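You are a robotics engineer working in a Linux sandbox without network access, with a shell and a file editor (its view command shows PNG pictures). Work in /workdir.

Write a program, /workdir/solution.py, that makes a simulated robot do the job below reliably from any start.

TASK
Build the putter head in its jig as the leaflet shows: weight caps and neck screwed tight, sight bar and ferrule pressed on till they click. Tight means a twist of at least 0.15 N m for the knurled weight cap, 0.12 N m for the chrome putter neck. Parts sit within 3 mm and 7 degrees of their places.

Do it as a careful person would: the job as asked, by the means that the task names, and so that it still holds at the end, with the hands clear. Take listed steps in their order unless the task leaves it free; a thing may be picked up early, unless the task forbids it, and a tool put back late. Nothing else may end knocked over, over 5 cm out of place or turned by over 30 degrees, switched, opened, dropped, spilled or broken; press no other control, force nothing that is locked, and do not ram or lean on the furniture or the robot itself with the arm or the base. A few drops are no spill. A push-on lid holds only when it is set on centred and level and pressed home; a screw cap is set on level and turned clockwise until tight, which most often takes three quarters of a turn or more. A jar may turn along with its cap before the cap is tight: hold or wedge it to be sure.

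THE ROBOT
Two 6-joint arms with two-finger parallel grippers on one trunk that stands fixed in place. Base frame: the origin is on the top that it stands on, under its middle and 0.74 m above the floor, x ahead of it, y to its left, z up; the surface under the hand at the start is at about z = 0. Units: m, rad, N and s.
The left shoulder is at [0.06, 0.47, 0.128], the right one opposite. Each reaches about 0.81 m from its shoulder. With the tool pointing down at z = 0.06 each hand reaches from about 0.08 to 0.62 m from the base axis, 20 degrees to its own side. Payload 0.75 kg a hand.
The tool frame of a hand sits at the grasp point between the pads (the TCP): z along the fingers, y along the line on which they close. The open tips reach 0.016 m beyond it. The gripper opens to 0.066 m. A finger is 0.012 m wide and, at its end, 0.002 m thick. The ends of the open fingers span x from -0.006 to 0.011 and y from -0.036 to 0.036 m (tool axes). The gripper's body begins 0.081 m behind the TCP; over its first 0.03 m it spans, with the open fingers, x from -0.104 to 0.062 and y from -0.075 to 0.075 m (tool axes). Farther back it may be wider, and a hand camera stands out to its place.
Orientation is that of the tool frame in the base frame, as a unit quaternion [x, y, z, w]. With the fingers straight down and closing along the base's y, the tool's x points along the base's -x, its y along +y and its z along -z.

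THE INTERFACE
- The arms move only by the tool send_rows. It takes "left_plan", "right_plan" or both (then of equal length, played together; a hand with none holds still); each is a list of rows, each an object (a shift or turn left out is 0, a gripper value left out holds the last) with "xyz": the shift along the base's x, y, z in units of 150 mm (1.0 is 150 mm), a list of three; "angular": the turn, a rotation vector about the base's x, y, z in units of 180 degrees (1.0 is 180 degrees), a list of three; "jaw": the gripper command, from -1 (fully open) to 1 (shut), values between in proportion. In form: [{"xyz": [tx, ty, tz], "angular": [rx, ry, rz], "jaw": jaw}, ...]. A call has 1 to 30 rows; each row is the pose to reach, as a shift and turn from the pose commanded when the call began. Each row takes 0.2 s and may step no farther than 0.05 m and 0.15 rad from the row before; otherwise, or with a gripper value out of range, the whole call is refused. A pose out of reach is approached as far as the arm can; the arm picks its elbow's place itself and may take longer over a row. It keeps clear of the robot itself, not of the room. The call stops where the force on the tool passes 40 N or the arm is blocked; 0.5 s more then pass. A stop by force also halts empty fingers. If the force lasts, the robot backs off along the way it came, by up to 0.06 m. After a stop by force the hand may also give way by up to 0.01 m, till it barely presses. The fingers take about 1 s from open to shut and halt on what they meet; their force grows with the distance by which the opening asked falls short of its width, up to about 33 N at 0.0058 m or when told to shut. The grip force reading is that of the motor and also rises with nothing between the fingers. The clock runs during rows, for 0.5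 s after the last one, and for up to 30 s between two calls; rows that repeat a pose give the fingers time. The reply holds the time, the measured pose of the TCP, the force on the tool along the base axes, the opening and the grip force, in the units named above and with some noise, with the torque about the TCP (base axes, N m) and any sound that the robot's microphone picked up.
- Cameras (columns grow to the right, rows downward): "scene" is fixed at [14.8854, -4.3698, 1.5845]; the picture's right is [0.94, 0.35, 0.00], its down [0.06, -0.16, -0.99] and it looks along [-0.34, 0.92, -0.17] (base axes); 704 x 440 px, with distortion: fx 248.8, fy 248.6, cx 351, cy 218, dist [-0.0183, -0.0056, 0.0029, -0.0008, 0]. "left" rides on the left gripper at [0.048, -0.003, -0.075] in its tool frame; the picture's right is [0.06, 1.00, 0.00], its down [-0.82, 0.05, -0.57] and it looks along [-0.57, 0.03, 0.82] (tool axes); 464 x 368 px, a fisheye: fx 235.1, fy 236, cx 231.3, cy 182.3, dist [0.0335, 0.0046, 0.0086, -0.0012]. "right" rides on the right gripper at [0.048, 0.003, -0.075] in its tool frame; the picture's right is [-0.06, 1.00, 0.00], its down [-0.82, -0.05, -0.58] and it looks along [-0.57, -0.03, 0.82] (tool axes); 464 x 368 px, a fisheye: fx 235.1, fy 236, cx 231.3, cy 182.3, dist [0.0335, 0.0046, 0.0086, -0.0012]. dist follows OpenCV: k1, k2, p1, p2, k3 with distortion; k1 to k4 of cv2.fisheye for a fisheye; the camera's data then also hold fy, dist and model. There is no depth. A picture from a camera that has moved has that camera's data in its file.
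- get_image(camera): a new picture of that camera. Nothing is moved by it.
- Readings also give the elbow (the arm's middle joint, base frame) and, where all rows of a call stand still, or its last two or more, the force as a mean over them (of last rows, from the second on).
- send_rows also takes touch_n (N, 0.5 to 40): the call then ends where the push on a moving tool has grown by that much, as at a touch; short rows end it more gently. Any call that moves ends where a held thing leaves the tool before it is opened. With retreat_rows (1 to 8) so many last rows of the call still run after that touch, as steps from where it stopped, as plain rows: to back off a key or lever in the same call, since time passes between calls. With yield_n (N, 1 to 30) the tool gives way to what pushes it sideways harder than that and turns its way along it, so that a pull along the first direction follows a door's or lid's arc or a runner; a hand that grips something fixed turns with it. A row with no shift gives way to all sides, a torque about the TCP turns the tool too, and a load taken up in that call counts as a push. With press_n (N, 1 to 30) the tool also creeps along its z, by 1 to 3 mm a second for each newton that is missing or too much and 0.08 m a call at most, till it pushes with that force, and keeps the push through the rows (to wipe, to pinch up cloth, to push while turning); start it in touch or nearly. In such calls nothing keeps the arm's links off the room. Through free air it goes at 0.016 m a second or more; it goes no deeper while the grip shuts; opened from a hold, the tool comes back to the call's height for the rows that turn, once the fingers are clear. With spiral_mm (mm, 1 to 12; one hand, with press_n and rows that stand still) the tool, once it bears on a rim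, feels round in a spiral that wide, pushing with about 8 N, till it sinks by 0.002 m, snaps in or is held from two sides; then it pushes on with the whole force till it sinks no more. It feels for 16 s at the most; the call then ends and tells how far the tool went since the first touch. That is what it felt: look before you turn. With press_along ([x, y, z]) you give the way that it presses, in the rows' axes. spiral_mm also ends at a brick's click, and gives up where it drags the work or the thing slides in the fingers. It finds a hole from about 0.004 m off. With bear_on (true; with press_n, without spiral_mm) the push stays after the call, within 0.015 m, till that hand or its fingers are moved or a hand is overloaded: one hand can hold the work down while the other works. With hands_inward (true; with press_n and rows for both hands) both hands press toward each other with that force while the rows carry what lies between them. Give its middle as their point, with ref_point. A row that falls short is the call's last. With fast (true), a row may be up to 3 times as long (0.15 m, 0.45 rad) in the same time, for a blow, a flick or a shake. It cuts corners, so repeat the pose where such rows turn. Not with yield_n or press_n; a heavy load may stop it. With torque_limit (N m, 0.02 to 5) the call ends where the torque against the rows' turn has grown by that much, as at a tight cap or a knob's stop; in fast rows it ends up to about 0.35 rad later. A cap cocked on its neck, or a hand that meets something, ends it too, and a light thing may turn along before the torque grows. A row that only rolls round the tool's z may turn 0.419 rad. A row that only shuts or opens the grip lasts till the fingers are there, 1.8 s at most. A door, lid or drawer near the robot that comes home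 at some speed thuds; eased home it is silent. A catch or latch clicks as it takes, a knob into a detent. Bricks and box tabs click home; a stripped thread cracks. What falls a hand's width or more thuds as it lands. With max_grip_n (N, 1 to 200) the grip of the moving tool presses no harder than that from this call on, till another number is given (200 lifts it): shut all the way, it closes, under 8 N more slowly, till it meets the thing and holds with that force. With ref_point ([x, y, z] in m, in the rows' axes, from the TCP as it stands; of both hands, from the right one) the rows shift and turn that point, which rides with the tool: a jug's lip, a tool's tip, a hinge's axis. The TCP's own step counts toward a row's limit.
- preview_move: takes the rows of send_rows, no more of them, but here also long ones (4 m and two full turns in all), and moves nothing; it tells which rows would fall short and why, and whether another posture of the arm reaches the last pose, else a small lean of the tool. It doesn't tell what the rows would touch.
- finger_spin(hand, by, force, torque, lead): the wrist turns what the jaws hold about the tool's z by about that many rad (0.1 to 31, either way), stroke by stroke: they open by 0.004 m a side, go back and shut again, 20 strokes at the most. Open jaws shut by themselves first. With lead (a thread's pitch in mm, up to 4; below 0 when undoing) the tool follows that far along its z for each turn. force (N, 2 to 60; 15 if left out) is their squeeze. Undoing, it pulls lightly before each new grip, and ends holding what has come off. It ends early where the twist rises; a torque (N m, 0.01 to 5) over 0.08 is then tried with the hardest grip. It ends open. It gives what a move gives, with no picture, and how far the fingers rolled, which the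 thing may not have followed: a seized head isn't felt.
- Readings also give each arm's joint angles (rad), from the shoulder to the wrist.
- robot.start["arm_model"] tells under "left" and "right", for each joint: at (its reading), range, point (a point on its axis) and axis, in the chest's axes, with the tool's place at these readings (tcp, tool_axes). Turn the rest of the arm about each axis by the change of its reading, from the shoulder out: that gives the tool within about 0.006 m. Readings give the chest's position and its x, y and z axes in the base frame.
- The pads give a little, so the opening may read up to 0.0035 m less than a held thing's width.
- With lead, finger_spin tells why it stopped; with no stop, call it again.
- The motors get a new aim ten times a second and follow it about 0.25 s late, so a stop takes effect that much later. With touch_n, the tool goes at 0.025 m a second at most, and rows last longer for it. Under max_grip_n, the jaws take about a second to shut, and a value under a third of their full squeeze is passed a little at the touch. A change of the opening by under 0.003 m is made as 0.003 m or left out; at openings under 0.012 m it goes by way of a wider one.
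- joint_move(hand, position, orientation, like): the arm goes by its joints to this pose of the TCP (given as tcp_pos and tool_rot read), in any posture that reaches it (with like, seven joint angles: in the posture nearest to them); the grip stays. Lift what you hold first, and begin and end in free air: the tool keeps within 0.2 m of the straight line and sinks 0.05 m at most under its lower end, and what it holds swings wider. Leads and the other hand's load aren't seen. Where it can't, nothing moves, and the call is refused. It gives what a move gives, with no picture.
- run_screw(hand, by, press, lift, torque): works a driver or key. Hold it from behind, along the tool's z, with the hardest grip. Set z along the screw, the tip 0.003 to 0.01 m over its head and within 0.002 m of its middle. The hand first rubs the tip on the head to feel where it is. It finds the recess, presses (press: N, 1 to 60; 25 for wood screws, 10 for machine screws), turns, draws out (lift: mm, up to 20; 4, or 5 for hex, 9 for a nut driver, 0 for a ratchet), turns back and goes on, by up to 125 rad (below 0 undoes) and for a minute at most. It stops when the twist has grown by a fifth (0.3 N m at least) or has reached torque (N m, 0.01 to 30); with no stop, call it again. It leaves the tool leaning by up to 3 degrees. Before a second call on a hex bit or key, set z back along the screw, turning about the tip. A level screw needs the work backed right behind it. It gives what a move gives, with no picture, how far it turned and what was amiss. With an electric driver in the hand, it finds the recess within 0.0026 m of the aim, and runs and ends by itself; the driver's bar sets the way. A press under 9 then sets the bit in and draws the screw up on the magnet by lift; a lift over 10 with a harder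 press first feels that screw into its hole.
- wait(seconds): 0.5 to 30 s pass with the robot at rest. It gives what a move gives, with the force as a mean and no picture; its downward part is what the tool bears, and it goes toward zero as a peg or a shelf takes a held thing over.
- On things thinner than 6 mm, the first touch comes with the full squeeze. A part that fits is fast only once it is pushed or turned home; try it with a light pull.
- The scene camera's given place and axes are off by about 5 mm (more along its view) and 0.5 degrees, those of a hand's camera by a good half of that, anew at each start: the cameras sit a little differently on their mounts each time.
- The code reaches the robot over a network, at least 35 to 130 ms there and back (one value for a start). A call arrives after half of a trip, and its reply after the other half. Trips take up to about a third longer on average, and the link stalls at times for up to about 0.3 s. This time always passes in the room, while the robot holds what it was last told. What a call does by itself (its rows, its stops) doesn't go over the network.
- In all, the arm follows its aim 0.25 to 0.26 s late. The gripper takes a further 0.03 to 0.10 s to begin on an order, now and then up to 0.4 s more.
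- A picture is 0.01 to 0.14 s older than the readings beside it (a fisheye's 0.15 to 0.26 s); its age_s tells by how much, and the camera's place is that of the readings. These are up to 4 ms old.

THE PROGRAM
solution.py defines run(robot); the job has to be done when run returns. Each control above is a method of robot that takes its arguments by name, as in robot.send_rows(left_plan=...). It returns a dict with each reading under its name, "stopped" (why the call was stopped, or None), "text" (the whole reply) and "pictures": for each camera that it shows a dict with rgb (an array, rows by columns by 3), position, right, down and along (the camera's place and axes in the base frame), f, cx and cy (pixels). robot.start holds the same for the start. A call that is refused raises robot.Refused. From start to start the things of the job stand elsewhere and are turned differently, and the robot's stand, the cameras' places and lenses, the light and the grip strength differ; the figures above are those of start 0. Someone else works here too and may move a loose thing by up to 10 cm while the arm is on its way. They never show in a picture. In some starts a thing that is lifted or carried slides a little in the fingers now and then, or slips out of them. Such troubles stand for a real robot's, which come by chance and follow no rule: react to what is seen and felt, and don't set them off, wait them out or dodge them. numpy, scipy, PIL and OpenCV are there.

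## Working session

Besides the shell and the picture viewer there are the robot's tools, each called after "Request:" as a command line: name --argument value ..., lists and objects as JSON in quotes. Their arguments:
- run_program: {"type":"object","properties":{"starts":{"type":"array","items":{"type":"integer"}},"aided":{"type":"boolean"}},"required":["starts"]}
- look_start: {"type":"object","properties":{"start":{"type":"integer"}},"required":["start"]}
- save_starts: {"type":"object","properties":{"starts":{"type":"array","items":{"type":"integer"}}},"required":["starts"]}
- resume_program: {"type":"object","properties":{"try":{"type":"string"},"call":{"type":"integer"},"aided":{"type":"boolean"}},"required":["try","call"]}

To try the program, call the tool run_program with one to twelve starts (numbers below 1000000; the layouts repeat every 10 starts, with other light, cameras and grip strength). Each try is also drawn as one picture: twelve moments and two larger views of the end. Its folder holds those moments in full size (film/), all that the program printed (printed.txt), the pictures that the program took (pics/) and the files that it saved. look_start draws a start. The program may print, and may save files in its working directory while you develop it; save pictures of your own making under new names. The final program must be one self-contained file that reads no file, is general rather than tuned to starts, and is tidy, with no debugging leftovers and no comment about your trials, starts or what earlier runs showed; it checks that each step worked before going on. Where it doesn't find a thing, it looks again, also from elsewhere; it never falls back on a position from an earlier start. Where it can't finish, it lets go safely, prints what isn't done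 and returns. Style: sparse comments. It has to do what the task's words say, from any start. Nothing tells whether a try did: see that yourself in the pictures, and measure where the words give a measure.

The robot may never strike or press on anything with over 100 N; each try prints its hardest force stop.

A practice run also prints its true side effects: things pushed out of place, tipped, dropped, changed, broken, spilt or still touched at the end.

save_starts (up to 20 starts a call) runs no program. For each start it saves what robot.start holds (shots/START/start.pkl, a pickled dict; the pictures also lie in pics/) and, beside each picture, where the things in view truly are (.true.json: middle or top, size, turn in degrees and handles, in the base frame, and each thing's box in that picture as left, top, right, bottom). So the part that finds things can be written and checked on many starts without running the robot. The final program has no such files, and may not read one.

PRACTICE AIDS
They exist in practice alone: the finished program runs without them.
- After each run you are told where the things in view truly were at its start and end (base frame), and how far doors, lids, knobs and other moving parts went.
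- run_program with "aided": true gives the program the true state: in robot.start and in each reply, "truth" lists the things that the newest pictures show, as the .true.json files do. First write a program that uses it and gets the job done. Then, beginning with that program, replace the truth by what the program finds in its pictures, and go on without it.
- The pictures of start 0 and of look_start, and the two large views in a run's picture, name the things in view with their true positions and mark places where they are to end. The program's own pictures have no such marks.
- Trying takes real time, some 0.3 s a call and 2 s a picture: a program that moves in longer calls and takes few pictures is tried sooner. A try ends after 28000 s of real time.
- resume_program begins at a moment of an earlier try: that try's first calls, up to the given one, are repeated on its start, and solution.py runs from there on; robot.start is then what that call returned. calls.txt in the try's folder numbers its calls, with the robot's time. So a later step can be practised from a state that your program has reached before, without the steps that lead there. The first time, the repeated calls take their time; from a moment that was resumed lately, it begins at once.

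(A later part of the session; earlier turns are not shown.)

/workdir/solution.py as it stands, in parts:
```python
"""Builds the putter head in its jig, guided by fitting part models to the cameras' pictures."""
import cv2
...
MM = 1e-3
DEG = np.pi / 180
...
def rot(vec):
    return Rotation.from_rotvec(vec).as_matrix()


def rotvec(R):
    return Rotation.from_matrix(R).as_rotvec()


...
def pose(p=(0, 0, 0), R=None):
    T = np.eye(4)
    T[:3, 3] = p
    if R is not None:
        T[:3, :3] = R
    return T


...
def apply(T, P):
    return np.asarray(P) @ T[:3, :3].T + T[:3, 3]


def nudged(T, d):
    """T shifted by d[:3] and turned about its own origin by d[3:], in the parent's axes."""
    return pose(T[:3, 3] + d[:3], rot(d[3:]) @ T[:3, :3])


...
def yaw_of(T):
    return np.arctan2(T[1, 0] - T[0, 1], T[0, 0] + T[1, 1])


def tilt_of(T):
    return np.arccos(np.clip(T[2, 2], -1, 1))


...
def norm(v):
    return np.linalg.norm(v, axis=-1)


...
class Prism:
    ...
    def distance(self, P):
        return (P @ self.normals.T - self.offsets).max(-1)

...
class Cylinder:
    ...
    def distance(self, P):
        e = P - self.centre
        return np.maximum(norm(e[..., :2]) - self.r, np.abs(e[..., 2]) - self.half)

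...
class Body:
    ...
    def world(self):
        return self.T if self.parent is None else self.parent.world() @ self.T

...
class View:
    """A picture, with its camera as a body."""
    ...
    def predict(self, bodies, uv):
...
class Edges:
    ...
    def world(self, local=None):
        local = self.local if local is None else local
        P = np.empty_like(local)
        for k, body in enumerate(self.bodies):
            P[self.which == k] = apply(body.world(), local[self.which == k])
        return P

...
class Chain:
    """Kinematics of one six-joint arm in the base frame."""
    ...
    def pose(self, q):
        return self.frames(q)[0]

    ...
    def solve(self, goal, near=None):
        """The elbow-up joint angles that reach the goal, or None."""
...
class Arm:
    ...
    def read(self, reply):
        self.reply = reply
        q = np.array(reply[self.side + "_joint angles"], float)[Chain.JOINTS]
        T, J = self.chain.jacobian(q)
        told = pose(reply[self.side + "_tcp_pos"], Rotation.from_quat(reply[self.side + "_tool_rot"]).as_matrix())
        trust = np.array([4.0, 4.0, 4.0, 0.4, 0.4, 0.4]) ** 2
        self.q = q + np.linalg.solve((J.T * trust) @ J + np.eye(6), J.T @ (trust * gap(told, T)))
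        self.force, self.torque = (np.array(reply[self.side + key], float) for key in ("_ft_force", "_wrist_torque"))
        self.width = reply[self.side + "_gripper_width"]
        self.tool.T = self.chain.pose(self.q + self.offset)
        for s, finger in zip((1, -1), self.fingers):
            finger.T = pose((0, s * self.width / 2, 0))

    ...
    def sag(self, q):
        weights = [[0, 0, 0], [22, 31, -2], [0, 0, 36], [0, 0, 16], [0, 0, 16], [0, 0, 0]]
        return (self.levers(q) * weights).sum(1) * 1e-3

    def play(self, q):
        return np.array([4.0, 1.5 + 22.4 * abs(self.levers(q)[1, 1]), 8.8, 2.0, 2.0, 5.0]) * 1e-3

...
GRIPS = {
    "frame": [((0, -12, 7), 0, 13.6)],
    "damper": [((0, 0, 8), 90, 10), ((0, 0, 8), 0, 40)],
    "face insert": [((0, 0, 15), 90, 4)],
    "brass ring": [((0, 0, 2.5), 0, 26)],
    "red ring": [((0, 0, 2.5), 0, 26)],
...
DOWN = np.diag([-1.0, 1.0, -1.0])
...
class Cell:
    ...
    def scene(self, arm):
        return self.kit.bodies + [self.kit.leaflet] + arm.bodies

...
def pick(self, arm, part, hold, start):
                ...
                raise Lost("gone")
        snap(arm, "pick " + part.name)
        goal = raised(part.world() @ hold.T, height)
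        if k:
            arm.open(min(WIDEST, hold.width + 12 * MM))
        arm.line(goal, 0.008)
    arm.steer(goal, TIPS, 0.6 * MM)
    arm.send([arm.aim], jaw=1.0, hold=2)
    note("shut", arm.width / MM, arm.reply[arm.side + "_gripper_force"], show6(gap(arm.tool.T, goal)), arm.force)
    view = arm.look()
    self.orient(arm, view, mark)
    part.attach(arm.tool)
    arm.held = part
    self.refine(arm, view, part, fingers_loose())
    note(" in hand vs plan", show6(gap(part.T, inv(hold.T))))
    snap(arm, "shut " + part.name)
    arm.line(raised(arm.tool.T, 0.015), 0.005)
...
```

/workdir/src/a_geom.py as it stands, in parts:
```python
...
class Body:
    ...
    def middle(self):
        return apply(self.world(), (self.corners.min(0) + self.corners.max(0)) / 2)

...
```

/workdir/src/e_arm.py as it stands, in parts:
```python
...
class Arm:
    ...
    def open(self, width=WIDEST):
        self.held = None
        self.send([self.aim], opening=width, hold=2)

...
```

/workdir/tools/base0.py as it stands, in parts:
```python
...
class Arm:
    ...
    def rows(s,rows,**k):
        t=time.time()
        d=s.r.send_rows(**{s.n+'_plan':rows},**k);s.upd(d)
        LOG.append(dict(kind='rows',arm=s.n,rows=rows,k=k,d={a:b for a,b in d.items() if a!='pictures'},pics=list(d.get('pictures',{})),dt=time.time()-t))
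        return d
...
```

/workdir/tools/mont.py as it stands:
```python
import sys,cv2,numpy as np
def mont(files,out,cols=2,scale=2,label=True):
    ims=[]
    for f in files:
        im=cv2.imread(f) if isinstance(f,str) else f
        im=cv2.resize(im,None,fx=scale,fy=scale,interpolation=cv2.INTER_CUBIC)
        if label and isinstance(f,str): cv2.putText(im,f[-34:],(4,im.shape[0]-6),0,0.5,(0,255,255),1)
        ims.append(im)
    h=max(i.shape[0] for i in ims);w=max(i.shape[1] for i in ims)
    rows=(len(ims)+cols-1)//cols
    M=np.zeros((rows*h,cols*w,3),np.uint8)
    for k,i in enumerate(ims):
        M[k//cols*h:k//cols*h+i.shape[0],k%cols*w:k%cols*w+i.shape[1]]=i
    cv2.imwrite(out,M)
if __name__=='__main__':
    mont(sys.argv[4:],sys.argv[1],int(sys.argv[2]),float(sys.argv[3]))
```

```bash
cd /workdir && python3 - <<'E'
import pickle,glob
for d in sorted(glob.glob('runs/*')):
    try: L=pickle.load(open(d+'/log.pkl','rb'))
    except Exception as e: print(d,e);continue
    calls=L['calls'] if isinstance(L,dict) else L
    for c in calls:
        if c[0]=='get_image' and 'truth' in c[2]:
            print(d,c[2]['truth'][:3] if isinstance(c[2]['truth'],list) else c[2]['truth']); break
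E
cat tools/dev.py; cat tools/ba.py | tail -25; ls shots/3 shots/3/pics; head -c 900 shots/3/pics/000_scene.true.json
```

```text
runs/002_start1 [Errno 2] No such file or directory: 'runs/002_start1/log.pkl'
import sys,json,pickle,glob,time,os
sys.path.insert(0,'/workdir/tools')
from mont import mont
def loadsrc(g,names):
    for n in names:
        exec(compile(open('/workdir/src/'+n).read(),n,'exec'),g)
        alt.append(d)
    N=n+6*len(sh);data=[]
    for v,scene,bodies,own,pri in views:
        for b in scene:
            if b.name in base: b.solids=base[b.name]
        e=E2(v,scene,bodies,3.,900);e.match(reach+1)
        uv0=v.project(e.world(e.relocal(base)))
        Jp=np.stack([((v.project(e.world(e.relocal(d)))-uv0)*e.normal).sum(1)/0.05 if d else np.zeros(len(uv0)) for d in alt],1) if n else np.zeros((len(uv0),0))
        data.append((e,np.c_[Jp,e.slopes(sh)] if sh else Jp,e.slopes(list(own)),own,pri))
    x=np.zeros(N);ys=[np.zeros(d[2].shape[1]) for d in data]
    K=np.diag(np.concatenate([np.full(n,1/psig**2)]+[1/shared[b]**2 for b in sh]));dr=np.r_[[par[k]-par0[k] for k in names],np.zeros(6*len(sh))]
    for sp in np.geomspace(reach,spread or max(0.5,reach/4),6):
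        H=K.copy();g=-K@dr;keep=[];res=[]
        for (e,A,B,own,pri),y in zip(data,ys):
            ex=A@x+B@y;s,sc=e.peaks(ex,1.5*sp);w=e.weight*sc/(1+((s-ex)/sp)**2)**2/max(.7,sp)**2
            Kc=np.diag(1/np.concatenate(list(own.values()))**2);dc=np.concatenate([gap(m.T,pri[m]) for m in own])
            Hb=np.linalg.inv((B.T*w)@B+Kc);C=(A.T*w)@B;gb=B.T@(w*s)-Kc@dc
            H+=(A.T*w)@A-C@Hb@C.T;g+=A.T@(w*s)-C@Hb@gb;keep.append((Hb,C,gb));res.append((s-ex)[sc>0.3])
        x=np.linalg.solve(H,g);ys=[Hb@(gb-C.T@x) for Hb,C,gb in keep]
    for k,d in zip(names,x): par[k]+=d
    for i,b in enumerate(sh): b.T=nudged(b.T,x[n+6*i:n+6*i+6])
    for (e,A,B,own,pri),y in zip(data,ys):
        for i,m in enumerate(own): m.T=nudged(m.T,y[6*i:6*i+6])
    r=np.concatenate(res);print('reach',reach,'n',len(r),'mad',np.median(abs(r)).round(3),'bias',r.mean().round(3))
    return dict(zip(names,np.sqrt(np.diag(np.linalg.inv(H)))))
shots/3:
pics
start.pkl

shots/3/pics:
000_left.json
000_left.png
000_left.true.json
000_right.json
000_right.png
000_right.true.json
000_scene.json
000_scene.png
000_scene.true.json
{"time_s": 0.0, "things": [{"name": "black putter frame", "centre": [0.318, 0.06, 0.018], "size": [0.112, 0.1, 0.035], "yaw": -94.0, "tilt": 0, "foot_top_z": [0.0, 0.035], "box": [289, 191, 337, 227]}, {"name": "orange face insert", "centre": [0.104, 0.215, 0.02], "size": [0.066, 0.004, 0.023], "yaw": -87.0, "tilt": 0, "foot_top_z": [0.008, 0.031], "box": [222, 293, 257, 300]}, {"name": "blue damper block", "centre": [0.376, -0.306, 0.015], "size": [0.04, 0.01, 0.014], "yaw": -90.0, "tilt": 0, "foot_top_z": [0.008, 0.022], "box": [446, 175, 463, 182]}, {"name": "brass weight ring", "centre": [0.256, -0.271, 0.012], "size": [0.026, 0.026, 0.008], "yaw": -90.0, "tilt": 0, "foot_top_z":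 [0.008, 0.016], "box": [447, 215, 458, 226]}, {"name": "red weight ring", "centre": [0.257, -0.391, 0.012], "size": [0.026, 0.026, 0.008], "yaw": -90.0, "tilt": 0, "foot_top_z": [0.008, 0.016], "box": [495, Traceback (most recent call last):
  File "<stdin>", line 7, in <module>
KeyError: 0
```

```bash
cd /workdir && python3 - <<'E'
import pickle,json
L=pickle.load(open('runs/004_start6/log.pkl','rb'))
print(type(L), L.keys() if isinstance(L,dict) else len(L))
calls=L['calls'] if isinstance(L,dict) else L
print(type(calls[0]), calls[0] if isinstance(calls[0],dict) and 0 else '')
for t in json.load(open('shots/3/pics/000_scene.true.json'))['things']: print({k:v for k,v in t.items() if k!='box'})
E
ls runs/004_start6 runs/010_start3; ls runs/004_start6/pics | head
```

```text
<class 'list'> 1
<class 'dict'> 
{'name': 'black putter frame', 'centre': [0.318, 0.06, 0.018], 'size': [0.112, 0.1, 0.035], 'yaw': -94.0, 'tilt': 0, 'foot_top_z': [0.0, 0.035]}
{'name': 'orange face insert', 'centre': [0.104, 0.215, 0.02], 'size': [0.066, 0.004, 0.023], 'yaw': -87.0, 'tilt': 0, 'foot_top_z': [0.008, 0.031]}
{'name': 'blue damper block', 'centre': [0.376, -0.306, 0.015], 'size': [0.04, 0.01, 0.014], 'yaw': -90.0, 'tilt': 0, 'foot_top_z': [0.008, 0.022]}
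{'name': 'brass weight ring', 'centre': [0.256, -0.271, 0.012], 'size': [0.026, 0.026, 0.008], 'yaw': -90.0, 'tilt': 0, 'foot_top_z': [0.008, 0.016]}
{'name': 'red weight ring', 'centre': [0.257, -0.391, 0.012], 'size': [0.026, 0.026, 0.008], 'yaw': -90.0, 'tilt': 0, 'foot_top_z': [0.008, 0.016]}
{'name': 'brass weight ring', 'centre': [0.257, -0.331, 0.012], 'size': [0.026, 0.026, 0.008], 'yaw': -90.0, 'tilt': 0, 'foot_top_z': [0.008, 0.016]}
{'name': 'red weight ring', 'centre': [0.257, -0.451, 0.012], 'size': [0.026, 0.026, 0.008], 'yaw': -90.0, 'tilt': 0, 'foot_top_z': [0.008, 0.016]}
{'name': 'white crown plate', 'centre': [0.189, 0.22, 0.02], 'size': [0.112, 0.088, 0.008], 'yaw': -87.0, 'tilt': 0, 'foot_top_z': [0.016, 0.025]}
{'name': 'knurled weight cap', 'centre': [0.316, -0.271, 0.014], 'size': [0.024, 0.024, 0.012], 'yaw': -90.0, 'tilt': 0, 'foot_top_z': [0.008, 0.02]}
{'name': 'knurled weight cap', 'centre': [0.317, -0.331, 0.014], 'size': [0.024, 0.024, 0.012], 'yaw': -90.0, 'tilt': 0, 'foot_top_z': [0.008, 0.02]}
{'name': 'red sight bar', 'centre': [0.377, -0.411, 0.013], 'size': [0.01, 0.054, 0.01], 'yaw': 0.0, 'tilt': 0, 'foot_top_z': [0.008, 0.018]}
{'name': 'chrome putter neck', 'centre': [0.317, -0.391, 0.039], 'size': [0.016, 0.018, 0.062], 'yaw': -90.0, 'tilt': 0, 'foot_top_z': [0.008, 0.07]}
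{'name': 'black ferrule', 'centre': [0.317, -0.451, 0.016], 'size': [0.014, 0.014, 0.015], 'yaw': -90.0, 'tilt': 0, 'foot_top_z': [0.008, 0.023]}
{'name': 'wooden peg board', 'centre': [0.314, -0.361, 0.008], 'size': [0.23, 0.175, 0.015], 'yaw': -90.0, 'tilt': 0, 'foot_top_z': [0.0, 0.015]}
{'name': 'leaflet', 'centre': [0.55, -0.131, 0.133], 'size': [0.42, 0.193, 0.265], 'yaw': -96.0, 'tilt': 0, 'foot_top_z': [0.0, 0.265]}
{'name': 'wooden plate rest', 'centre': [0.179, 0.22, 0.008], 'size': [0.1, 0.19, 0.016], 'yaw': -87.0, 'tilt': 0, 'foot_top_z': [0.0, 0.016]}
runs/004_start6:
calls.txt
film
film.png
log.pkl
pics
printed.txt
solution.py

runs/010_start3:
calls.txt
film
film.png
log.pkl
notes.txt
pics
printed.txt
solution.py
000_left.json
000_left.png
000_right.json
000_right.png
000_scene.json
000_scene.png
002_right.json
002_right.png
```

```bash
cd /workdir && cat > tools/devtail.py <<'E'


import pickle, time, traceback, base64
np.set_printoptions(suppress=True, linewidth=200, precision=2)
CALLS, SNAPS, CELL, CKPT, TRUTH = [], [], [], {}, []
SKIP = True


def show(T):
    flip = T[2, 2] < 0
    S = T @ pose(R=DOWN) if flip else T
    return "(%.1f %.1f %.1f y%.1f t%.1f)" % (*(T[:3, 3] / MM), yaw_of(S) / DEG, tilt_of(S) / DEG)


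def show6(d):
    return "[%.2f %.2f %.2f | %.2f %.2f %.2f]" % (*(d[:3] / MM), *(d[3:] / DEG))


LOG = open("notes.txt", "w")


def note(*a):
    print("#%d" % len(CALLS), *[("%.2f" % x if isinstance(x, (float, np.floating)) else [round(float(y), 2) for y in x] if isinstance(x, list) else x) for x in a], file=LOG, flush=True)


KEY = {"frame": "frame", "face insert": "insert", "damper": "damper", "brass ring": "brass", "red ring": "red weight", "weight cap": "cap",
       "crown plate": "crown", "sight bar": "sight", "neck": "neck", "ferrule": "ferrule", "peg board": "board", "plate rest": "rest"}


def truth_of(body):
    c = [t for t in TRUTH if KEY.get(body.name, "?") in t["name"]]
    if not c:
        return "no truth"
    t = min(c, key=lambda t: norm(np.array(t["centre"]) - body.middle()))
    return "true %s yaw %s tilt %s, est-true %s" % (np.array(t["centre"]) / MM, t["yaw"], t["tilt"], ((body.middle() - t["centre"]) / MM).round(1))


def snap(arm, tag):
    c = CELL[0]
    n = max(i for i, k in enumerate(CALLS) if k[0] == "get_image") + 1
    SNAPS.append(dict(n=n, side=arm.side, tag=tag, cam=arm.camera.T.copy(), tool=arm.tool.T.copy(), width=arm.width, q=arm.q.copy(), truth=list(TRUTH),
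                      bodies=[b.world().copy() for b in c.kit.bodies + [c.kit.leaflet]], held=c.kit.bodies.index(arm.held) if arm.held else None))
    if TRUTH and CURRENT:
        note("  truth", tag, show(CURRENT[0].world()), truth_of(CURRENT[0]))


class Recorder:
    def __init__(self, robot):
        self.robot, self.start, self.Refused = robot, robot.start, robot.Refused

    def __getattr__(self, name):
        def call(**k):
            r = getattr(self.robot, name)(**k)
            CALLS.append((name, k, {a: b for a, b in r.items() if a != "pictures"}))
            if r.get("truth"):
                TRUTH[:] = r["truth"]["things"] if isinstance(r["truth"], dict) else r["truth"]
            extra = [l for l in r["text"].split("\n") if not l.startswith(("time", "left", "right", "chest", "head", "stops so far"))]
            if name != "get_image" and (extra or r["stopped"]):
                note("REPLY", name, r["stopped"], "|", " / ".join(extra))
            return r
        return call


real_run, real_init, real_install, real_prepare = run, Cell.__init__, Job.install, Job.prepare
CURRENT, DONE = [], []
ARM_STATE = ("offset", "shift", "slack", "aim", "parked")


def init(self, robot):
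    CELL.append(self)
    if RESUME:
        now, robot.start = robot.start, RESUME["start"]
    real_init(self, robot)
    if RESUME:
        robot.start = now


def state(job):
    B = job.kit.bodies + [job.kit.leaflet]
    start = dict(job.robot.start if not RESUME else RESUME["start"])
    start["pictures"] = {k: {a: b for a, b in p.items() if a != "rgb"} for k, p in start["pictures"].items()}
    start.pop("truth", None)
    return dict(start=start, bodies=[(b.T.copy(), B.index(b.parent) if b.parent in B else None) for b in B], P=job.bearings.P.copy(),
                arms=[({k: np.copy(getattr(a, k)) for k in ARM_STATE}, a.camera.T.copy()) for a in job.arms],
                missing=[B.index(b) for b in job.missing], done=len(DONE), call=len(CALLS) + (RESUME["call"] if RESUME else 0))


def prepare(job):
    if not RESUME:
        return real_prepare(job)
    B = job.kit.bodies + [job.kit.leaflet]
    for b, (T, p) in zip(B, RESUME["bodies"]):
        b.T, b.parent = T, None if p is None else B[p]
    job.bearings.P, job.missing = RESUME["P"], {B[k] for k in RESUME["missing"]}
    for a, (s, cam) in zip(job.arms, RESUME["arms"]):
        for k in ARM_STATE:
            setattr(a, k, s[k] if s[k].ndim else bool(s[k]))
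        a.camera.T = cam
        if a.side + "_tcp_pos" in job.robot.start:
            a.read(job.robot.start)


def install(job, seat):
    if RESUME and len(DONE) < RESUME["done"] or len(DONE) >= LAST:
        return DONE.append(None)
    CKPT[len(DONE)] = state(job)
    CURRENT[:] = [seat.part]
    n = len(CALLS)
    note("=== STEP", len(DONE), seat.part.name)
    try:
        real_install(job, seat)
        DONE.append("%s:%d" % (seat.part.name[:5], len(CALLS) - n))
    except Failed as e:
        note("STEP FAILED", seat.part.name, e)
        DONE.append("%s:FAILED" % seat.part.name[:5])
        if not SKIP or seat.part is job.kit.frame:
            raise


Cell.__init__, Job.install, Job.prepare = init, install, prepare


def run(robot):
    t = time.process_time()
    try:
        real_run(Recorder(robot))
    except Exception:
        note(traceback.format_exc())
        print(traceback.format_exc()[-400:])
    pickle.dump(dict(calls=CALLS, snaps=SNAPS, start=robot.start, ckpt=CKPT), open("log.pkl", "wb"))
    print(*[d for d in DONE if d], "calls", len(CALLS), "pics", sum(c[0] == "get_image" for c in CALLS), "cpu %.0f" % (time.process_time() - t))
E
cat > tools/build.py <<'E'
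"""build.py dev|final [last=N] [resume=RUN:START:STEP] [extra.py ...]"""
import sys,glob,pickle,base64
mode=sys.argv[1] if len(sys.argv)>1 else 'dev'
opt=dict(a.split('=') for a in sys.argv[2:] if '=' in a)
s=''.join(open(f).read() for f in sorted(glob.glob('/workdir/src/*.py')))
if mode=='final':
    s=''.join(l for l in s.splitlines(True) if not l.rstrip().endswith('# dev'))
else:
    s+=open('/workdir/tools/devtail.py').read()
    s+=f"\nLAST = {opt.get('last',99)}\nRESUME = None\n"
    if 'resume' in opt:
        r,st,k=opt['resume'].split(':')
        c=pickle.load(open(f'/workdir/runs/{int(r):03d}_start{st}/log.pkl','rb'))['ckpt'][int(k)]
        s+=f"RESUME = pickle.loads(base64.b64decode({base64.b64encode(pickle.dumps(c))!r}))\n";print('resume at call',c['call'])
    s+=''.join(open(a).read() for a in sys.argv[2:] if '=' not in a)
compile(s,'solution.py','exec')
open('/workdir/solution.py','w').write(s);print(len(s.splitlines()),'lines')
E
cat > tools/fake.py <<'E'
"""Dry run with an ideal robot and a rendered world; catches crashes and shows the plans."""
import sys,pickle,os,numpy as np
os.makedirs('/tmp/fake',exist_ok=True);os.chdir('/tmp/fake')
src=open('/workdir/solution.py').read()
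g={};exec(compile(src,'solution.py','exec'),g)
from types import SimpleNamespace as NS
G=NS(**g);MM=1e-3
from scipy.spatial.transform import Rotation
class Fake:
    class Refused(Exception): pass
    def __init__(s,st):
        s.start=st;s.ch={k:G.Chain(st,k) for k in('left','right')}
        s.q={k:np.array(st[k+'_joint angles'])[G.Chain.JOINTS] for k in s.ch};s.w={k:0.066 for k in s.ch}
    def reply(s,text=''):
        r=dict(stopped=None,text=text)
        for k,c in s.ch.items():
            T=c.pose(s.q[k]);r[k+'_joint angles']=np.insert(s.q[k],2,0);r[k+'_tcp_pos']=T[:3,3];r[k+'_tool_rot']=Rotation.from_matrix(T[:3,:3]).as_quat()
            r[k+'_ft_force']=r[k+'_wrist_torque']=np.zeros(3);r[k+'_gripper_width']=s.w[k];r[k+'_gripper_force']=0
        return r
    def send_rows(s,left_plan=None,right_plan=None,**o):
        job=G.CELL[0];k='left' if left_plan else 'right';rows=left_plan or right_plan;arm=[a for a in job.arms if a.side==k][0]
        assert 1<=len(rows)<=30
        last=np.zeros(6)
        for r in rows:
            d=np.r_[np.array(r['xyz'])*.15,np.array(r['angular'])*np.pi]
            assert np.linalg.norm(d[:3]-last[:3])<=.05 and np.linalg.norm(G.rotvec(G.rot(d[3:])@G.rot(last[3:]).T))<=.15;last=d
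        aim=s.ch[k].solve(G.nudged(s.ch[k].pose(arm.aim),last),arm.aim)
        if aim is None: print('aim out of reach');aim=arm.aim
        q=aim-arm.sag(aim);q=aim-arm.sag(q);p=arm.play(q);s.q[k]=np.clip(s.q[k],q-p,q+p)
        if 'jaw' in rows[-1]:
            w=(1-rows[-1]['jaw'])/2*.066
            if w<1e-4 and G.CURRENT and G.CURRENT[0].distance(G.apply(arm.tool.T,G.TIPS-[0,0,.002]))<.002: w=G.GRIPS[G.CURRENT[0].name][0][2]*MM-.001
            s.w[k]=w
        return s.reply('sound: click')
    def finger_spin(s,hand,**o):
        r=s.reply();r['stopped']='the twist rose';s.w[hand]+=.008;return r
    def wait(s,**o): return s.reply()
    def get_image(s,camera):
        job=G.CELL[0];pic=dict(s.start['pictures'][camera])
        if camera=='scene': return dict(pictures={camera:pic},text='',stopped=None)
        arm=[a for a in job.arms if a.side==camera][0];v=G.View(pic,arm.camera);h,w=pic['rgb'].shape[:2]
        uv=np.stack(np.meshgrid(np.arange(w),np.arange(h)),-1).reshape(-1,2).astype(float)
        col=v.predict(job.scene(arm),uv)[0];col[col[:,0]<0]=150
        pic['rgb']=G.cv2.GaussianBlur(col.reshape(h,w,3).astype(np.float32),(0,0),.7).astype(np.uint8)
        return dict(pictures={camera:pic},text='',stopped=None)
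for n in sys.argv[1:]:
    for k in ('CELL','CALLS','DONE'): g[k].clear()
    g['run'](Fake(pickle.load(open(f'/workdir/shots/{n}/start.pkl','rb'))))
E
python3 tools/build.py dev && time python3 tools/fake.py 3; grep -E "STEP|TROUBLE|plan |Error" /tmp/fake/notes.txt | head -60
```

```text
1807 lines
frame:24 dampe:24 face :25 brass:26 brass:24 red r:24 red r:24 weigh:26 weigh:26 crown:48 sight:25 neck:26 ferru:24 calls 350 pics 96 cpu 63
#3 === STEP 0 frame
#3 plan frame right lean 0 cost 2.56 True (305.3 56.7 23.1 y-4.0 t0.0) (272.1 -133.4 37.1 y-0.2 t0.0)
#11  in hand vs plan [-0.07 -0.08 0.02 | 0.00 0.05 -0.03]
#27 === STEP 1 damper
#27 plan damper right lean 0 cost 1.80 True (371.9 -306.8 32.1 y90.2 t0.0) (246.8 -130.6 51.1 y89.8 t0.0)
#35  in hand vs plan [-0.02 0.14 0.04 | -0.02 -0.00 -0.05]
#51 === STEP 2 face insert
#51 plan face insert left lean 20 cost 3.99 True (101.0 213.8 40.8 y-86.9 t20.0) (235.5 -130.3 53.8 y-90.2 t20.0)
#60  in hand vs plan [0.12 0.04 0.00 | -0.04 -0.00 -0.08]
#76 === STEP 3 brass ring
#76 plan brass ring right lean 0 cost 1.36 True (254.4 -333.6 26.1 y30.2 t0.0) (315.8 -171.3 36.1 y29.8 t0.0)
#86  in hand vs plan [0.09 0.05 0.08 | 0.03 -0.00 0.27]
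#102 === STEP 4 brass ring
#102 plan brass ring right lean 0 cost 1.79 True (253.2 -272.5 26.1 y60.1 t0.0) (316.1 -96.1 36.1 y-30.3 t0.0)
#110  in hand vs plan [0.13 -0.10 0.05 | 0.04 -0.01 0.03]
#126 === STEP 5 red ring
#126 plan red ring right lean 0 cost 1.22 True (255.0 -454.9 26.1 y0.1 t0.0) (314.8 -170.4 44.1 y59.7 t0.0)
#134  in hand vs plan [0.08 -0.01 0.09 | -0.01 -0.02 0.17]
#150 === STEP 6 red ring
#150 plan red ring right lean 0 cost 1.21 True (254.5 -393.5 26.1 y30.2 t0.0) (315.2 -92.3 44.1 y59.7 t0.0)
#158  in hand vs plan [0.07 0.12 0.05 | 0.05 0.01 0.05]
#174 === STEP 7 weight cap
#174 plan weight cap right lean 0 cost 1.01 True (311.9 -274.7 27.1 y30.2 t0.0) (313.5 -172.7 53.1 y59.8 t0.0)
#182  in hand vs plan [0.13 -0.06 0.02 | 0.03 0.02 0.19]
#200 === STEP 8 weight cap
#200 plan weight cap right lean 0 cost 1.01 True (312.0 -334.7 27.1 y30.2 t0.0) (313.8 -94.7 53.1 y59.7 t0.0)
#208  in hand vs plan [0.13 -0.03 0.02 | -0.01 0.02 0.19]
#226 === STEP 9 crown plate
#226 plan crown plate left lean 0 cost 5.97 False (172.3 214.6 33.4 y-176.9 t0.0) (199.9 46.3 17.1 y-90.2 t0.0)
#236  in hand vs plan [-0.00 -0.08 -0.02 | -0.01 -0.10 -0.02]
#245 plan crown plate right lean 0 cost 1.21 True (200.0 51.6 17.1 y89.8 t0.0) (274.2 -133.5 51.1 y-0.2 t0.0)
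#255  in hand vs plan [0.08 -0.02 0.03 | 0.01 -0.02 0.02]
#274 === STEP 10 sight bar
#274 plan sight bar right lean 0 cost 1.62 True (372.2 -411.8 29.1 y90.2 t0.0) (295.2 -133.6 60.3 y-0.2 t0.0)
#282  in hand vs plan [0.07 0.09 -0.00 | -0.00 -0.02 0.09]
#299 === STEP 11 neck
#299 plan neck right lean 0 cost 0.46 True (312.1 -394.7 38.1 y30.2 t0.0) (247.3 -178.4 69.3 y59.8 t0.0)
#307  in hand vs plan [0.10 -0.01 0.02 | -0.01 0.00 0.09]
#325 === STEP 12 ferrule
#325 plan ferrule right lean 0 cost 0.67 True (315.0 -454.7 29.1 y0.2 t0.0) (248.7 -176.0 102.9 y59.7 t0.0)
#333  in hand vs plan [0.12 0.01 0.05 | -0.07 0.06 -0.04]
real	0m38.738s
user	1m2.734s
sys	0m1.026s
```

Request:
run_program --starts '[1,2,3,5,7,8]' --aided true

```text
start 1: the program ran to its end; ended at 2138 s after 1162 calls; force stops 3, the hardest at 53 N; side effects: none; picture: runs/011_start1/film.png
truly, at the start (base frame, m): black putter frame middle [0.248, 0.048, 0.018], turned -89.0 degrees; orange face insert middle [0.171, 0.206, 0.02], turned -99.0 degrees; blue damper block middle [0.382, -0.369, 0.015], turned -97.0 degrees; brass weight ring middle [0.267, -0.318, 0.012], turned -97.0 degrees; red weight ring middle [0.252, -0.437, 0.012], turned -97.0 degrees; brass weight ring middle [0.26, -0.378, 0.012], turned -97.0 degrees; red weight ring middle [0.244, -0.497, 0.012], turned -97.0 degrees; white crown plate middle [0.255, 0.193, 0.02], turned -99.0 degrees; knurled weight cap middle [0.327, -0.326, 0.014], turned -97.0 degrees; knurled weight cap middle [0.319, -0.386, 0.014], turned -97.0 degrees; red sight bar middle [0.368, -0.473, 0.013], turned -7.0 degrees; chrome putter neck middle [0.312, -0.445, 0.039], turned -97.0 degrees; black ferrule middle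 [0.304, -0.505, 0.016], turned -97.0 degrees; wooden peg board middle [0.313, -0.415, 0.008], turned -97.0 degrees; leaflet middle [0.584, -0.231, 0.133], turned -89.0 degrees; wooden plate rest middle [0.245, 0.194, 0.008], turned -99.0 degrees
truly, at the end (base frame, m): black putter frame middle [0.327, 0.106, 0.018], turned -48.0 degrees; orange face insert middle [0.293, 0.075, 0.015], turned -48.0 degrees; blue damper block middle [0.301, 0.083, 0.013], turned -48.0 degrees; brass weight ring middle [0.324, 0.156, 0.008], turned -97.0 degrees; red weight ring middle [0.324, 0.155, 0.016], turned 24.0 degrees; brass weight ring middle [0.377, 0.098, 0.008], turned -39.0 degrees; red weight ring middle [0.377, 0.098, 0.016], turned -17.0 degrees; white crown plate middle [0.239, 0.135, 0.004], turned -57.0 degrees; knurled weight cap middle [0.377, 0.099, 0.028], turned 179.0 degrees; knurled weight cap middle [0.324, 0.156, 0.028], turned -174.0 degrees; red sight bar middle [0.248, 0.14, 0.011], turned -57.0 degrees; chrome putter neck middle [0.332, 0.05, 0.061], turned -170.0 degrees; black ferrule middle [0.332, 0.05, 0.079], turned 12.0 degrees; wooden peg board middle [0.315, -0.416, 0.008], turned -97.0 degrees; wooden plate rest middle [0.245, 0.226, 0.008], turned -90.0 degrees; leaflet middle [0.584, -0.231, 0.133], turned -89.0 degrees
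frame:36 dampe:FAILED face :137 brass:30 brass:38 red r:45 red r:37 weigh:FAILED weigh:FAILED crown:62 sight:FAILED neck:FAILED ferru:FAILED calls 1162 pics 204 cpu 189

start 2: the program ran to its end; ended at 8063 s after 5330 calls; force stops 244, the hardest at 68 N; side effects: none; picture: runs/011_start2/film.png
truly, at the start (base frame, m): black putter frame middle [0.178, 0.061, 0.018], turned -97.0 degrees; orange face insert middle [0.115, 0.194, 0.02], turned -63.0 degrees; blue damper block middle [0.334, -0.345, 0.015], turned -77.0 degrees; brass weight ring middle [0.209, -0.339, 0.012], turned -77.0 degrees; red weight ring middle [0.236, -0.455, 0.012], turned -77.0 degrees; brass weight ring middle [0.222, -0.397, 0.012], turned -77.0 degrees; red weight ring middle [0.25, -0.514, 0.012], turned -77.0 degrees; white crown plate middle [0.191, 0.232, 0.02], turned -63.0 degrees; knurled weight cap middle [0.267, -0.325, 0.014], turned -77.0 degrees; knurled weight cap middle [0.281, -0.383, 0.014], turned -77.0 degrees; red sight bar middle [0.357, -0.448, 0.013], turned 13.0 degrees; chrome putter neck middle [0.294, -0.442, 0.039], turned -77.0 degrees; black ferrule middle [0.308, -0.5, 0.016], turned -77.0 degrees; wooden peg board middle [0.285, -0.413, 0.008], turned -77.0 degrees; leaflet middle [0.519, -0.218, 0.133], turned -88.0 degrees; wooden plate rest middle [0.182, 0.228, 0.008], turned -63.0 degrees
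truly, at the end (base frame, m): black putter frame middle [0.209, 0.073, 0.018], turned -72.0 degrees; orange face insert middle [0.166, 0.059, 0.015], turned -72.0 degrees; red weight ring middle [0.227, 0.12, 0.016], turned -8.0 degrees; brass weight ring middle [0.317, -0.153, 0.012], turned -99.0 degrees; red weight ring middle [0.252, 0.047, 0.008], turned -124.0 degrees; white crown plate middle [0.159, 0.071, 0.031], turned 68.0 degrees; knurled weight cap middle [0.252, 0.046, 0.029], turned 103.0 degrees; knurled weight cap middle [0.095, -0.243, 0.006], turned 59.0 degrees; red sight bar middle [0.301, 0.019, 0.005], turned 91.0 degrees; chrome putter neck middle [0.169, -0.142, 0.021], turned -132.0 degrees; black ferrule middle [0.138, -0.283, 0.006], turned -30.0 degrees; wooden peg board middle [0.287, -0.414, 0.008], turned -77.0 degrees; leaflet middle [0.519, -0.218, 0.133], turned -88.0 degrees; wooden plate rest middle [0.181, 0.226, 0.008], turned -63.0 degrees
frame:29 dampe:FAILED face :66 brass:FAILED brass:59 red r:543 red r:31 weigh:FAILED weigh:FAILED crown:FAILED sight:FAILED neck:FAILED ferru:FAILED calls 5330 pics 435 cpu 375

start 3: the program ran to its end; ended at 1209 s after 532 calls; force stops 0; side effects: none; picture: runs/011_start3/film.png
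truly, at the start (base frame, m): black putter frame middle [0.318, 0.06, 0.018], turned -94.0 degrees; orange face insert middle [0.104, 0.215, 0.02], turned -87.0 degrees; blue damper block middle [0.376, -0.306, 0.015], turned -90.0 degrees; brass weight ring middle [0.256, -0.271, 0.012], turned -90.0 degrees; red weight ring middle [0.257, -0.391, 0.012], turned -90.0 degrees; brass weight ring middle [0.257, -0.331, 0.012], turned -90.0 degrees; red weight ring middle [0.257, -0.451, 0.012], turned -90.0 degrees; white crown plate middle [0.189, 0.22, 0.02], turned -87.0 degrees; knurled weight cap middle [0.316, -0.271, 0.014], turned -90.0 degrees; knurled weight cap middle [0.317, -0.331, 0.014], turned -90.0 degrees; red sight bar middle [0.377, -0.411, 0.013], turned 0.0 degrees; chrome putter neck middle [0.317, -0.391, 0.039], turned -90.0 degrees; black ferrule middle [0.317, -0.451, 0.016], turned -90.0 degrees; wooden peg board middle [0.314, -0.361, 0.008], turned -90.0 degrees; leaflet middle [0.55, -0.131, 0.133], turned -96.0 degrees; wooden plate rest middle [0.179, 0.22, 0.008], turned -87.0 degrees
truly, at the end (base frame, m): black putter frame middle [0.287, -0.13, 0.036], turned -93.0 degrees; orange face insert middle [0.242, -0.128, 0.033], turned -93.0 degrees; blue damper block middle [0.253, -0.128, 0.031], turned -93.0 degrees; brass weight ring middle [0.256, -0.271, 0.012], turned -94.0 degrees; red weight ring middle [0.322, -0.093, 0.03], turned -44.0 degrees; red weight ring middle [0.316, -0.171, 0.032], turned -73.0 degrees; white crown plate middle [0.201, 0.186, 0.017], turned -69.0 degrees; knurled weight cap middle [0.317, -0.171, 0.044], turned 104.0 degrees; knurled weight cap middle [0.321, -0.094, 0.051], turned 172.0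 degrees; red sight bar middle [0.377, -0.411, 0.013], turned 0.0 degrees; chrome putter neck middle [0.317, -0.391, 0.039], turned -90.0 degrees; black ferrule middle [0.317, -0.451, 0.016], turned -90.0 degrees; wooden peg board middle [0.315, -0.361, 0.008], turned -90.0 degrees; wooden plate rest middle [0.181, 0.22, 0.008], turned -87.0 degrees
 line 1264, in park
    arm.follow(self.route(arm, arm.angles(T)))
    ~~~~~~~~~~^^^^^^^^^^^^^^^^^^^^^^^^^^^^^^^^
  File "solution.py", line 924, in follow
    if not self.send(aims, **options):
           ~~~~~~~~~^^^^^^^^^^^^^^^^^
  File "solution.py", line 904, in send
    raise Lost(f"the {self.held.name} slipped out of the fingers")
<run_path>.Lost: the crown plate slipped out of the fingers

frame:25 dampe:FAILED face :36 brass:152 brass:FAILED red r:29 red r:23 weigh:FAILED weigh:FAILED crown:FAILED sight:FAILED neck:FAILED ferru:FAILED calls 532 pics 131 cpu 124

start 5: the program ran to its end; ended at 4227 s after 2623 calls; force stops 4, the hardest at 51 N; side effects: none; picture: runs/011_start5/film.png
truly, at the start (base frame, m): black putter frame middle [0.14, 0.005, 0.018], turned -122.0 degrees; orange face insert middle [0.285, 0.12, 0.02], turned -80.0 degrees; blue damper block middle [0.349, -0.32, 0.015], turned -91.0 degrees; brass weight ring middle [0.229, -0.283, 0.012], turned -91.0 degrees; red weight ring middle [0.228, -0.403, 0.012], turned -91.0 degrees; brass weight ring middle [0.228, -0.343, 0.012], turned -91.0 degrees; red weight ring middle [0.227, -0.463, 0.012], turned -91.0 degrees; white crown plate middle [0.369, 0.135, 0.02], turned -80.0 degrees; knurled weight cap middle [0.289, -0.284, 0.014], turned -91.0 degrees; knurled weight cap middle [0.288, -0.344,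 0.014], turned -91.0 degrees; red sight bar middle [0.347, -0.425, 0.013], turned -1.0 degrees; chrome putter neck middle [0.288, -0.404, 0.039], turned -91.0 degrees; black ferrule middle [0.287, -0.464, 0.016], turned -91.0 degrees; wooden peg board middle [0.285, -0.374, 0.008], turned -91.0 degrees; leaflet middle [0.544, -0.203, 0.133], turned -103.0 degrees; wooden plate rest middle [0.359, 0.133, 0.008], turned -80.0 degrees
truly, at the end (base frame, m): black putter frame middle [0.348, -0.088, 0.047], turned 54.0 degrees; orange face insert middle [0.419, -0.066, 0.002], turned 22.0 degrees; white crown plate middle [0.129, -0.235, 0.004], turned -89.0 degrees; red sight bar middle [0.139, -0.235, 0.011], turned -89.0 degrees; wooden peg board middle [0.29, -0.372, 0.008], turned -91.0 degrees; leaflet middle [0.544, -0.203, 0.133], turned -103.0 degrees
py", line 1264, in park
    arm.follow(self.route(arm, arm.angles(T)))
    ~~~~~~~~~~^^^^^^^^^^^^^^^^^^^^^^^^^^^^^^^^
  File "solution.py", line 924, in follow
    if not self.send(aims, **options):
           ~~~~~~~~~^^^^^^^^^^^^^^^^^
  File "solution.py", line 904, in send
    raise Lost(f"the {self.held.name} slipped out of the fingers")
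<run_path>.Lost: the ferrule slipped out of the fingers

frame:25 dampe:31 face :48 brass:307 brass:FAILED red r:39 red r:26 weigh:FAILED weigh:FAILED crown:195 sight:FAILED neck:FAILED ferru:FAILED calls 2623 pics 289 cpu 131

start 7: the program ran to its end; ended at 4952 s after 3334 calls; force stops 8, the hardest at 48 N; side effects: mallet neck is still touched; mallet damper does not stay where it was left; mallet red does not stay where it was left; mallet frame does not stay where it was left; mallet cap does not stay where it was left; mallet gold does not stay where it was left; picture: runs/011_start7/film.png
truly, at the start (base frame, m): black putter frame middle [0.29, 0.063, 0.018], turned -89.0 degrees; orange face insert middle [0.147, 0.223, 0.02], turned -92.0 degrees; blue damper block middle [0.382, -0.306, 0.015], turned -76.0 degrees; brass weight ring middle [0.257, -0.3, 0.012], turned -76.0 degrees; red weight ring middle [0.285, -0.417, 0.012], turned -76.0 degrees; brass weight ring middle [0.271, -0.358, 0.012], turned -76.0 degrees; red weight ring middle [0.299, -0.475, 0.012], turned -76.0 degrees; white crown plate middle [0.232, 0.219, 0.02], turned -92.0 degrees; knurled weight cap middle [0.315, -0.286, 0.014], turned -76.0 degrees; knurled weight cap middle [0.329, -0.344, 0.014], turned -76.0 degrees; red sight bar middle [0.406, -0.408, 0.013], turned 14.0 degrees; chrome putter neck middle [0.343, -0.403, 0.039], turned -76.0 degrees; black ferrule middle [0.357, -0.461, 0.016], turned -76.0 degrees; wooden peg board middle [0.334, -0.374, 0.008], turned -76.0 degrees; wooden plate rest middle [0.222, 0.219, 0.008], turned -92.0 degrees; leaflet middle [0.565, -0.168, 0.133], turned -91.0 degrees
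truly, at the end (base frame, m): black putter frame middle [0.411, -0.597, 0.199], turned -160.0 degrees; orange face insert middle [0.395, -0.554, 0.201], turned -159.0 degrees; blue damper block middle [0.4, -0.565, 0.192], turned -160.0 degrees; brass weight ring middle [0.386, -0.64, 0.189], turned 80.0 degrees; red weight ring middle [0.385, -0.64, 0.197], turned -118.0 degrees; white crown plate middle [0.411, -0.598, 0.206], turned -160.0 degrees; knurled weight cap middle [0.384, -0.64, 0.208], turned -22.0 degrees; red sight bar middle [0.26, 0.043, 0.005], turned -90.0 degrees; chrome putter neck middle [0.353, -0.579, 0.236], turned 82.0 degrees; black ferrule middle [0.351, -0.578, 0.255], turned -121.0 degrees; wooden peg board middle [0.335, -0.374, 0.008], turned -77.0 degrees; wooden plate rest middle [0.222, 0.219, 0.008], turned -92.0 degrees
py", line 1264, in park
    arm.follow(self.route(arm, arm.angles(T)))
    ~~~~~~~~~~^^^^^^^^^^^^^^^^^^^^^^^^^^^^^^^^
  File "solution.py", line 924, in follow
    if not self.send(aims, **options):
           ~~~~~~~~~^^^^^^^^^^^^^^^^^
  File "solution.py", line 904, in send
    raise Lost(f"the {self.held.name} slipped out of the fingers")
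<run_path>.Lost: the ferrule slipped out of the fingers

frame:34 dampe:FAILED face :FAILED brass:31 brass:441 red r:29 red r:24 weigh:39 weigh:35 crown:82 sight:FAILED neck:FAILED ferru:FAILED calls 3334 pics 354 cpu 213

start 8: the program ran to its end; ended at 5642 s after 3542 calls; force stops 10, the hardest at 49 N; side effects: none; picture: runs/011_start8/film.png
truly, at the start (base frame, m): black putter frame middle [0.305, 0.06, 0.018], turned -85.0 degrees; orange face insert middle [0.137, 0.249, 0.02], turned -103.0 degrees; blue damper block middle [0.327, -0.313, 0.015], turned -73.0 degrees; brass weight ring middle [0.202, -0.315, 0.012], turned -73.0 degrees; red weight ring middle [0.237, -0.43, 0.012], turned -73.0 degrees; brass weight ring middle [0.22, -0.372, 0.012], turned -73.0 degrees; red weight ring middle [0.255, -0.487, 0.012], turned -73.0 degrees; white crown plate middle [0.22, 0.23, 0.02], turned -103.0 degrees; knurled weight cap middle [0.26, -0.297, 0.014], turned -73.0 degrees; knurled weight cap middle [0.277, -0.355, 0.014], turned -73.0 degrees; red sight bar middle [0.358, -0.414, 0.013], turned 17.0 degrees; chrome putter neck middle [0.295, -0.412, 0.039], turned -73.0 degrees; black ferrule middle [0.312, -0.47, 0.016], turned -73.0 degrees; wooden peg board middle [0.284, -0.384, 0.008], turned -73.0 degrees; wooden plate rest middle [0.21, 0.232, 0.008], turned -103.0 degrees; leaflet middle [0.548, -0.195, 0.133], turned -89.0 degrees
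truly, at the end (base frame, m): black putter frame middle [0.332, 0.061, 0.018], turned -90.0 degrees; orange face insert middle [0.286, 0.061, 0.015], turned -91.0 degrees; blue damper block middle [0.297, 0.061, 0.013], turned -90.0 degrees; brass weight ring middle [0.364, 0.1, 0.008], turned 7.0 degrees; red weight ring middle [0.364, 0.1, 0.016], turned -59.0 degrees; brass weight ring middle [0.364, 0.022, 0.008], turned 69.0 degrees; red weight ring middle [0.364, 0.022, 0.016], turned 22.0 degrees; white crown plate middle [0.271, 0.135, 0.004], turned -80.0 degrees; knurled weight cap middle [0.364, 0.022, 0.027], turned 54.0 degrees; knurled weight cap middle [0.364, 0.1, 0.026], turned 172.0 degrees; red sight bar middle [0.28, 0.136, 0.011], turned -80.0 degrees; chrome putter neck middle [0.298, 0.016, 0.059], turned -54.0 degrees; black ferrule middle [0.298, 0.016, 0.078], turned 1.0 degrees; wooden peg board middle [0.284, -0.384, 0.008], turned -73.0 degrees; wooden plate rest middle [0.211, 0.24, 0.008], turned -100.0 degrees; leaflet middle [0.548, -0.195, 0.133], turned -89.0 degrees
frame:28 dampe:FAILED face :120 brass:35 brass:346 red r:25 red r:33 weigh:FAILED weigh:30 crown:717 sight:FAILED neck:215 ferru:FAILED calls 3542 pics 358 cpu 242
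```

```bash
cd /workdir; for s in 1 2 3 5 7 8; do echo "--- $s"; grep -E "STEP|TROUBLE" runs/011_start$s/notes.txt | cut -c1-110 | awk '{k=$0; sub(/^#[0-9]+ /,"",k); if(k==p){n++}else{if(n)print "   x"n; n=0; print}; p=k}' | head -22; done
```

```text
--- 1
#3 === STEP 0 frame
#39 === STEP 1 damper
#70 TROUBLE damper Lost("the damper isn't seen in its place")
#77 TROUBLE damper Lost("the damper isn't where it was")
   x1
#117 TROUBLE damper Failed('the damper is nowhere to be seen')
   x6
#234 STEP FAILED damper the damper is nowhere to be seen
#234 === STEP 2 face insert
#371 === STEP 3 brass ring
#401 === STEP 4 brass ring
#439 === STEP 5 red ring
#484 === STEP 6 red ring
#521 === STEP 7 weight cap
#575 TROUBLE weight cap Failed("the right arm can't reach")
#577 STEP FAILED weight cap the right arm can't reach
#577 === STEP 8 weight cap
#610 TROUBLE weight cap Failed("the right arm can't reach")
#612 STEP FAILED weight cap the right arm can't reach
#612 === STEP 9 crown plate
#674 === STEP 10 sight bar
#862 TROUBLE sight bar Failed("the sight bar doesn't go into its place")
--- 2
#3 === STEP 0 frame
#32 === STEP 1 damper
#61 TROUBLE damper Lost("the damper isn't seen in its place")
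#68 TROUBLE damper Lost("the damper isn't where it was")
   x2
#117 TROUBLE damper Failed('the damper is nowhere to be seen')
   x5
#215 STEP FAILED damper the damper is nowhere to be seen
#215 === STEP 2 face insert
#281 === STEP 3 brass ring
#311 TROUBLE brass ring Failed("the brass ring isn't home")
   x2
#550 TROUBLE brass ring Lost("the brass ring isn't seen in its place")
#559 TROUBLE brass ring Lost("the brass ring isn't where it was")
   x1
#573 TROUBLE brass ring Failed('no arm reaches the brass ring and its place')
   x3
#585 STEP FAILED brass ring no arm reaches the brass ring and its place
#585 === STEP 4 brass ring
#644 === STEP 5 red ring
#796 TROUBLE red ring Failed("the red ring doesn't go into its place")
   x2
--- 3
#3 === STEP 0 frame
#28 === STEP 1 damper
#55 TROUBLE damper Lost("the damper isn't seen in its place")
#62 TROUBLE damper Lost("the damper isn't where it was")
   x1
#102 TROUBLE damper Failed('the damper is nowhere to be seen')
   x5
#204 TROUBLE damper Lost("the damper isn't where it was")
#207 STEP FAILED damper the damper isn't where it was
#207 === STEP 2 face insert
#243 === STEP 3 brass ring
#278 TROUBLE brass ring Failed("the brass ring isn't home")
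   x1
#395 === STEP 4 brass ring
#404 TROUBLE brass ring Lost('the brass ring slipped out of the fingers')
#405 STEP FAILED brass ring the brass ring slipped out of the fingers
#405 === STEP 5 red ring
#434 === STEP 6 red ring
#457 === STEP 7 weight cap
#482 TROUBLE weight cap Lost('the weight cap slipped out of the fingers')
#483 STEP FAILED weight cap the weight cap slipped out of the fingers
#483 === STEP 8 weight cap
--- 5
#3 === STEP 0 frame
#28 === STEP 1 damper
#59 === STEP 2 face insert
#107 === STEP 3 brass ring
#135 TROUBLE brass ring Failed("the brass ring isn't home")
   x1
#341 TROUBLE brass ring Failed("the brass ring doesn't go into its place")
#381 TROUBLE brass ring Failed("the brass ring isn't home")
#414 === STEP 4 brass ring
#456 TROUBLE brass ring Failed("the brass ring isn't home")
   x9
#879 STEP FAILED brass ring the brass ring isn't home
#879 === STEP 5 red ring
#918 === STEP 6 red ring
#944 === STEP 7 weight cap
#974 TROUBLE weight cap Failed("the right arm can't reach")
#976 STEP FAILED weight cap the right arm can't reach
#976 === STEP 8 weight cap
#1021 TROUBLE weight cap Failed("the right arm can't reach")
#1023 STEP FAILED weight cap the right arm can't reach
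#1023 === STEP 9 crown plate
#1218 === STEP 10 sight bar
--- 7
#3 === STEP 0 frame
#37 === STEP 1 damper
#65 TROUBLE damper Lost("the damper isn't seen in its place")
#72 TROUBLE damper Lost("the damper isn't where it was")
   x1
#112 TROUBLE damper Failed('the damper is nowhere to be seen')
   x6
#229 STEP FAILED damper the damper is nowhere to be seen
#229 === STEP 2 face insert
#301 TROUBLE face insert Failed("the face insert isn't home")
#525 TROUBLE face insert Failed("the face insert doesn't go into its place")
   x1
#803 TROUBLE face insert Failed("the face insert isn't home")
#953 TROUBLE face insert Lost("the face insert isn't seen in its place")
#958 TROUBLE face insert Failed('no arm reaches the face insert and its place')
   x4
#973 STEP FAILED face insert no arm reaches the face insert and its place
#973 === STEP 3 brass ring
#1004 === STEP 4 brass ring
#1035 TROUBLE brass ring Failed("the brass ring isn't home")
#1042 TROUBLE brass ring Lost("the brass ring isn't where it was")
#1121 TROUBLE brass ring Failed("the brass ring isn't home")
--- 8
#3 === STEP 0 frame
#31 === STEP 1 damper
#62 TROUBLE damper Lost("the damper isn't seen in its place")
#76 TROUBLE damper Lost('the fingers missed the damper')
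#83 TROUBLE damper Lost("the damper isn't where it was")
   x3
#149 TROUBLE damper Failed('the damper is nowhere to be seen')
   x3
#209 STEP FAILED damper the damper is nowhere to be seen
#209 === STEP 2 face insert
#329 === STEP 3 brass ring
#364 === STEP 4 brass ring
#388 TROUBLE brass ring Failed("the brass ring isn't home")
   x1
#634 TROUBLE brass ring Failed("the brass ring doesn't go into its place")
#672 TROUBLE brass ring Failed("the brass ring isn't home")
#679 TROUBLE brass ring Lost("the brass ring isn't where it was")
#710 === STEP 5 red ring
#735 === STEP 6 red ring
#768 === STEP 7 weight cap
#796 TROUBLE weight cap Failed("the weight cap isn't home")
#962 TROUBLE weight cap Failed("the right arm can't reach")
```

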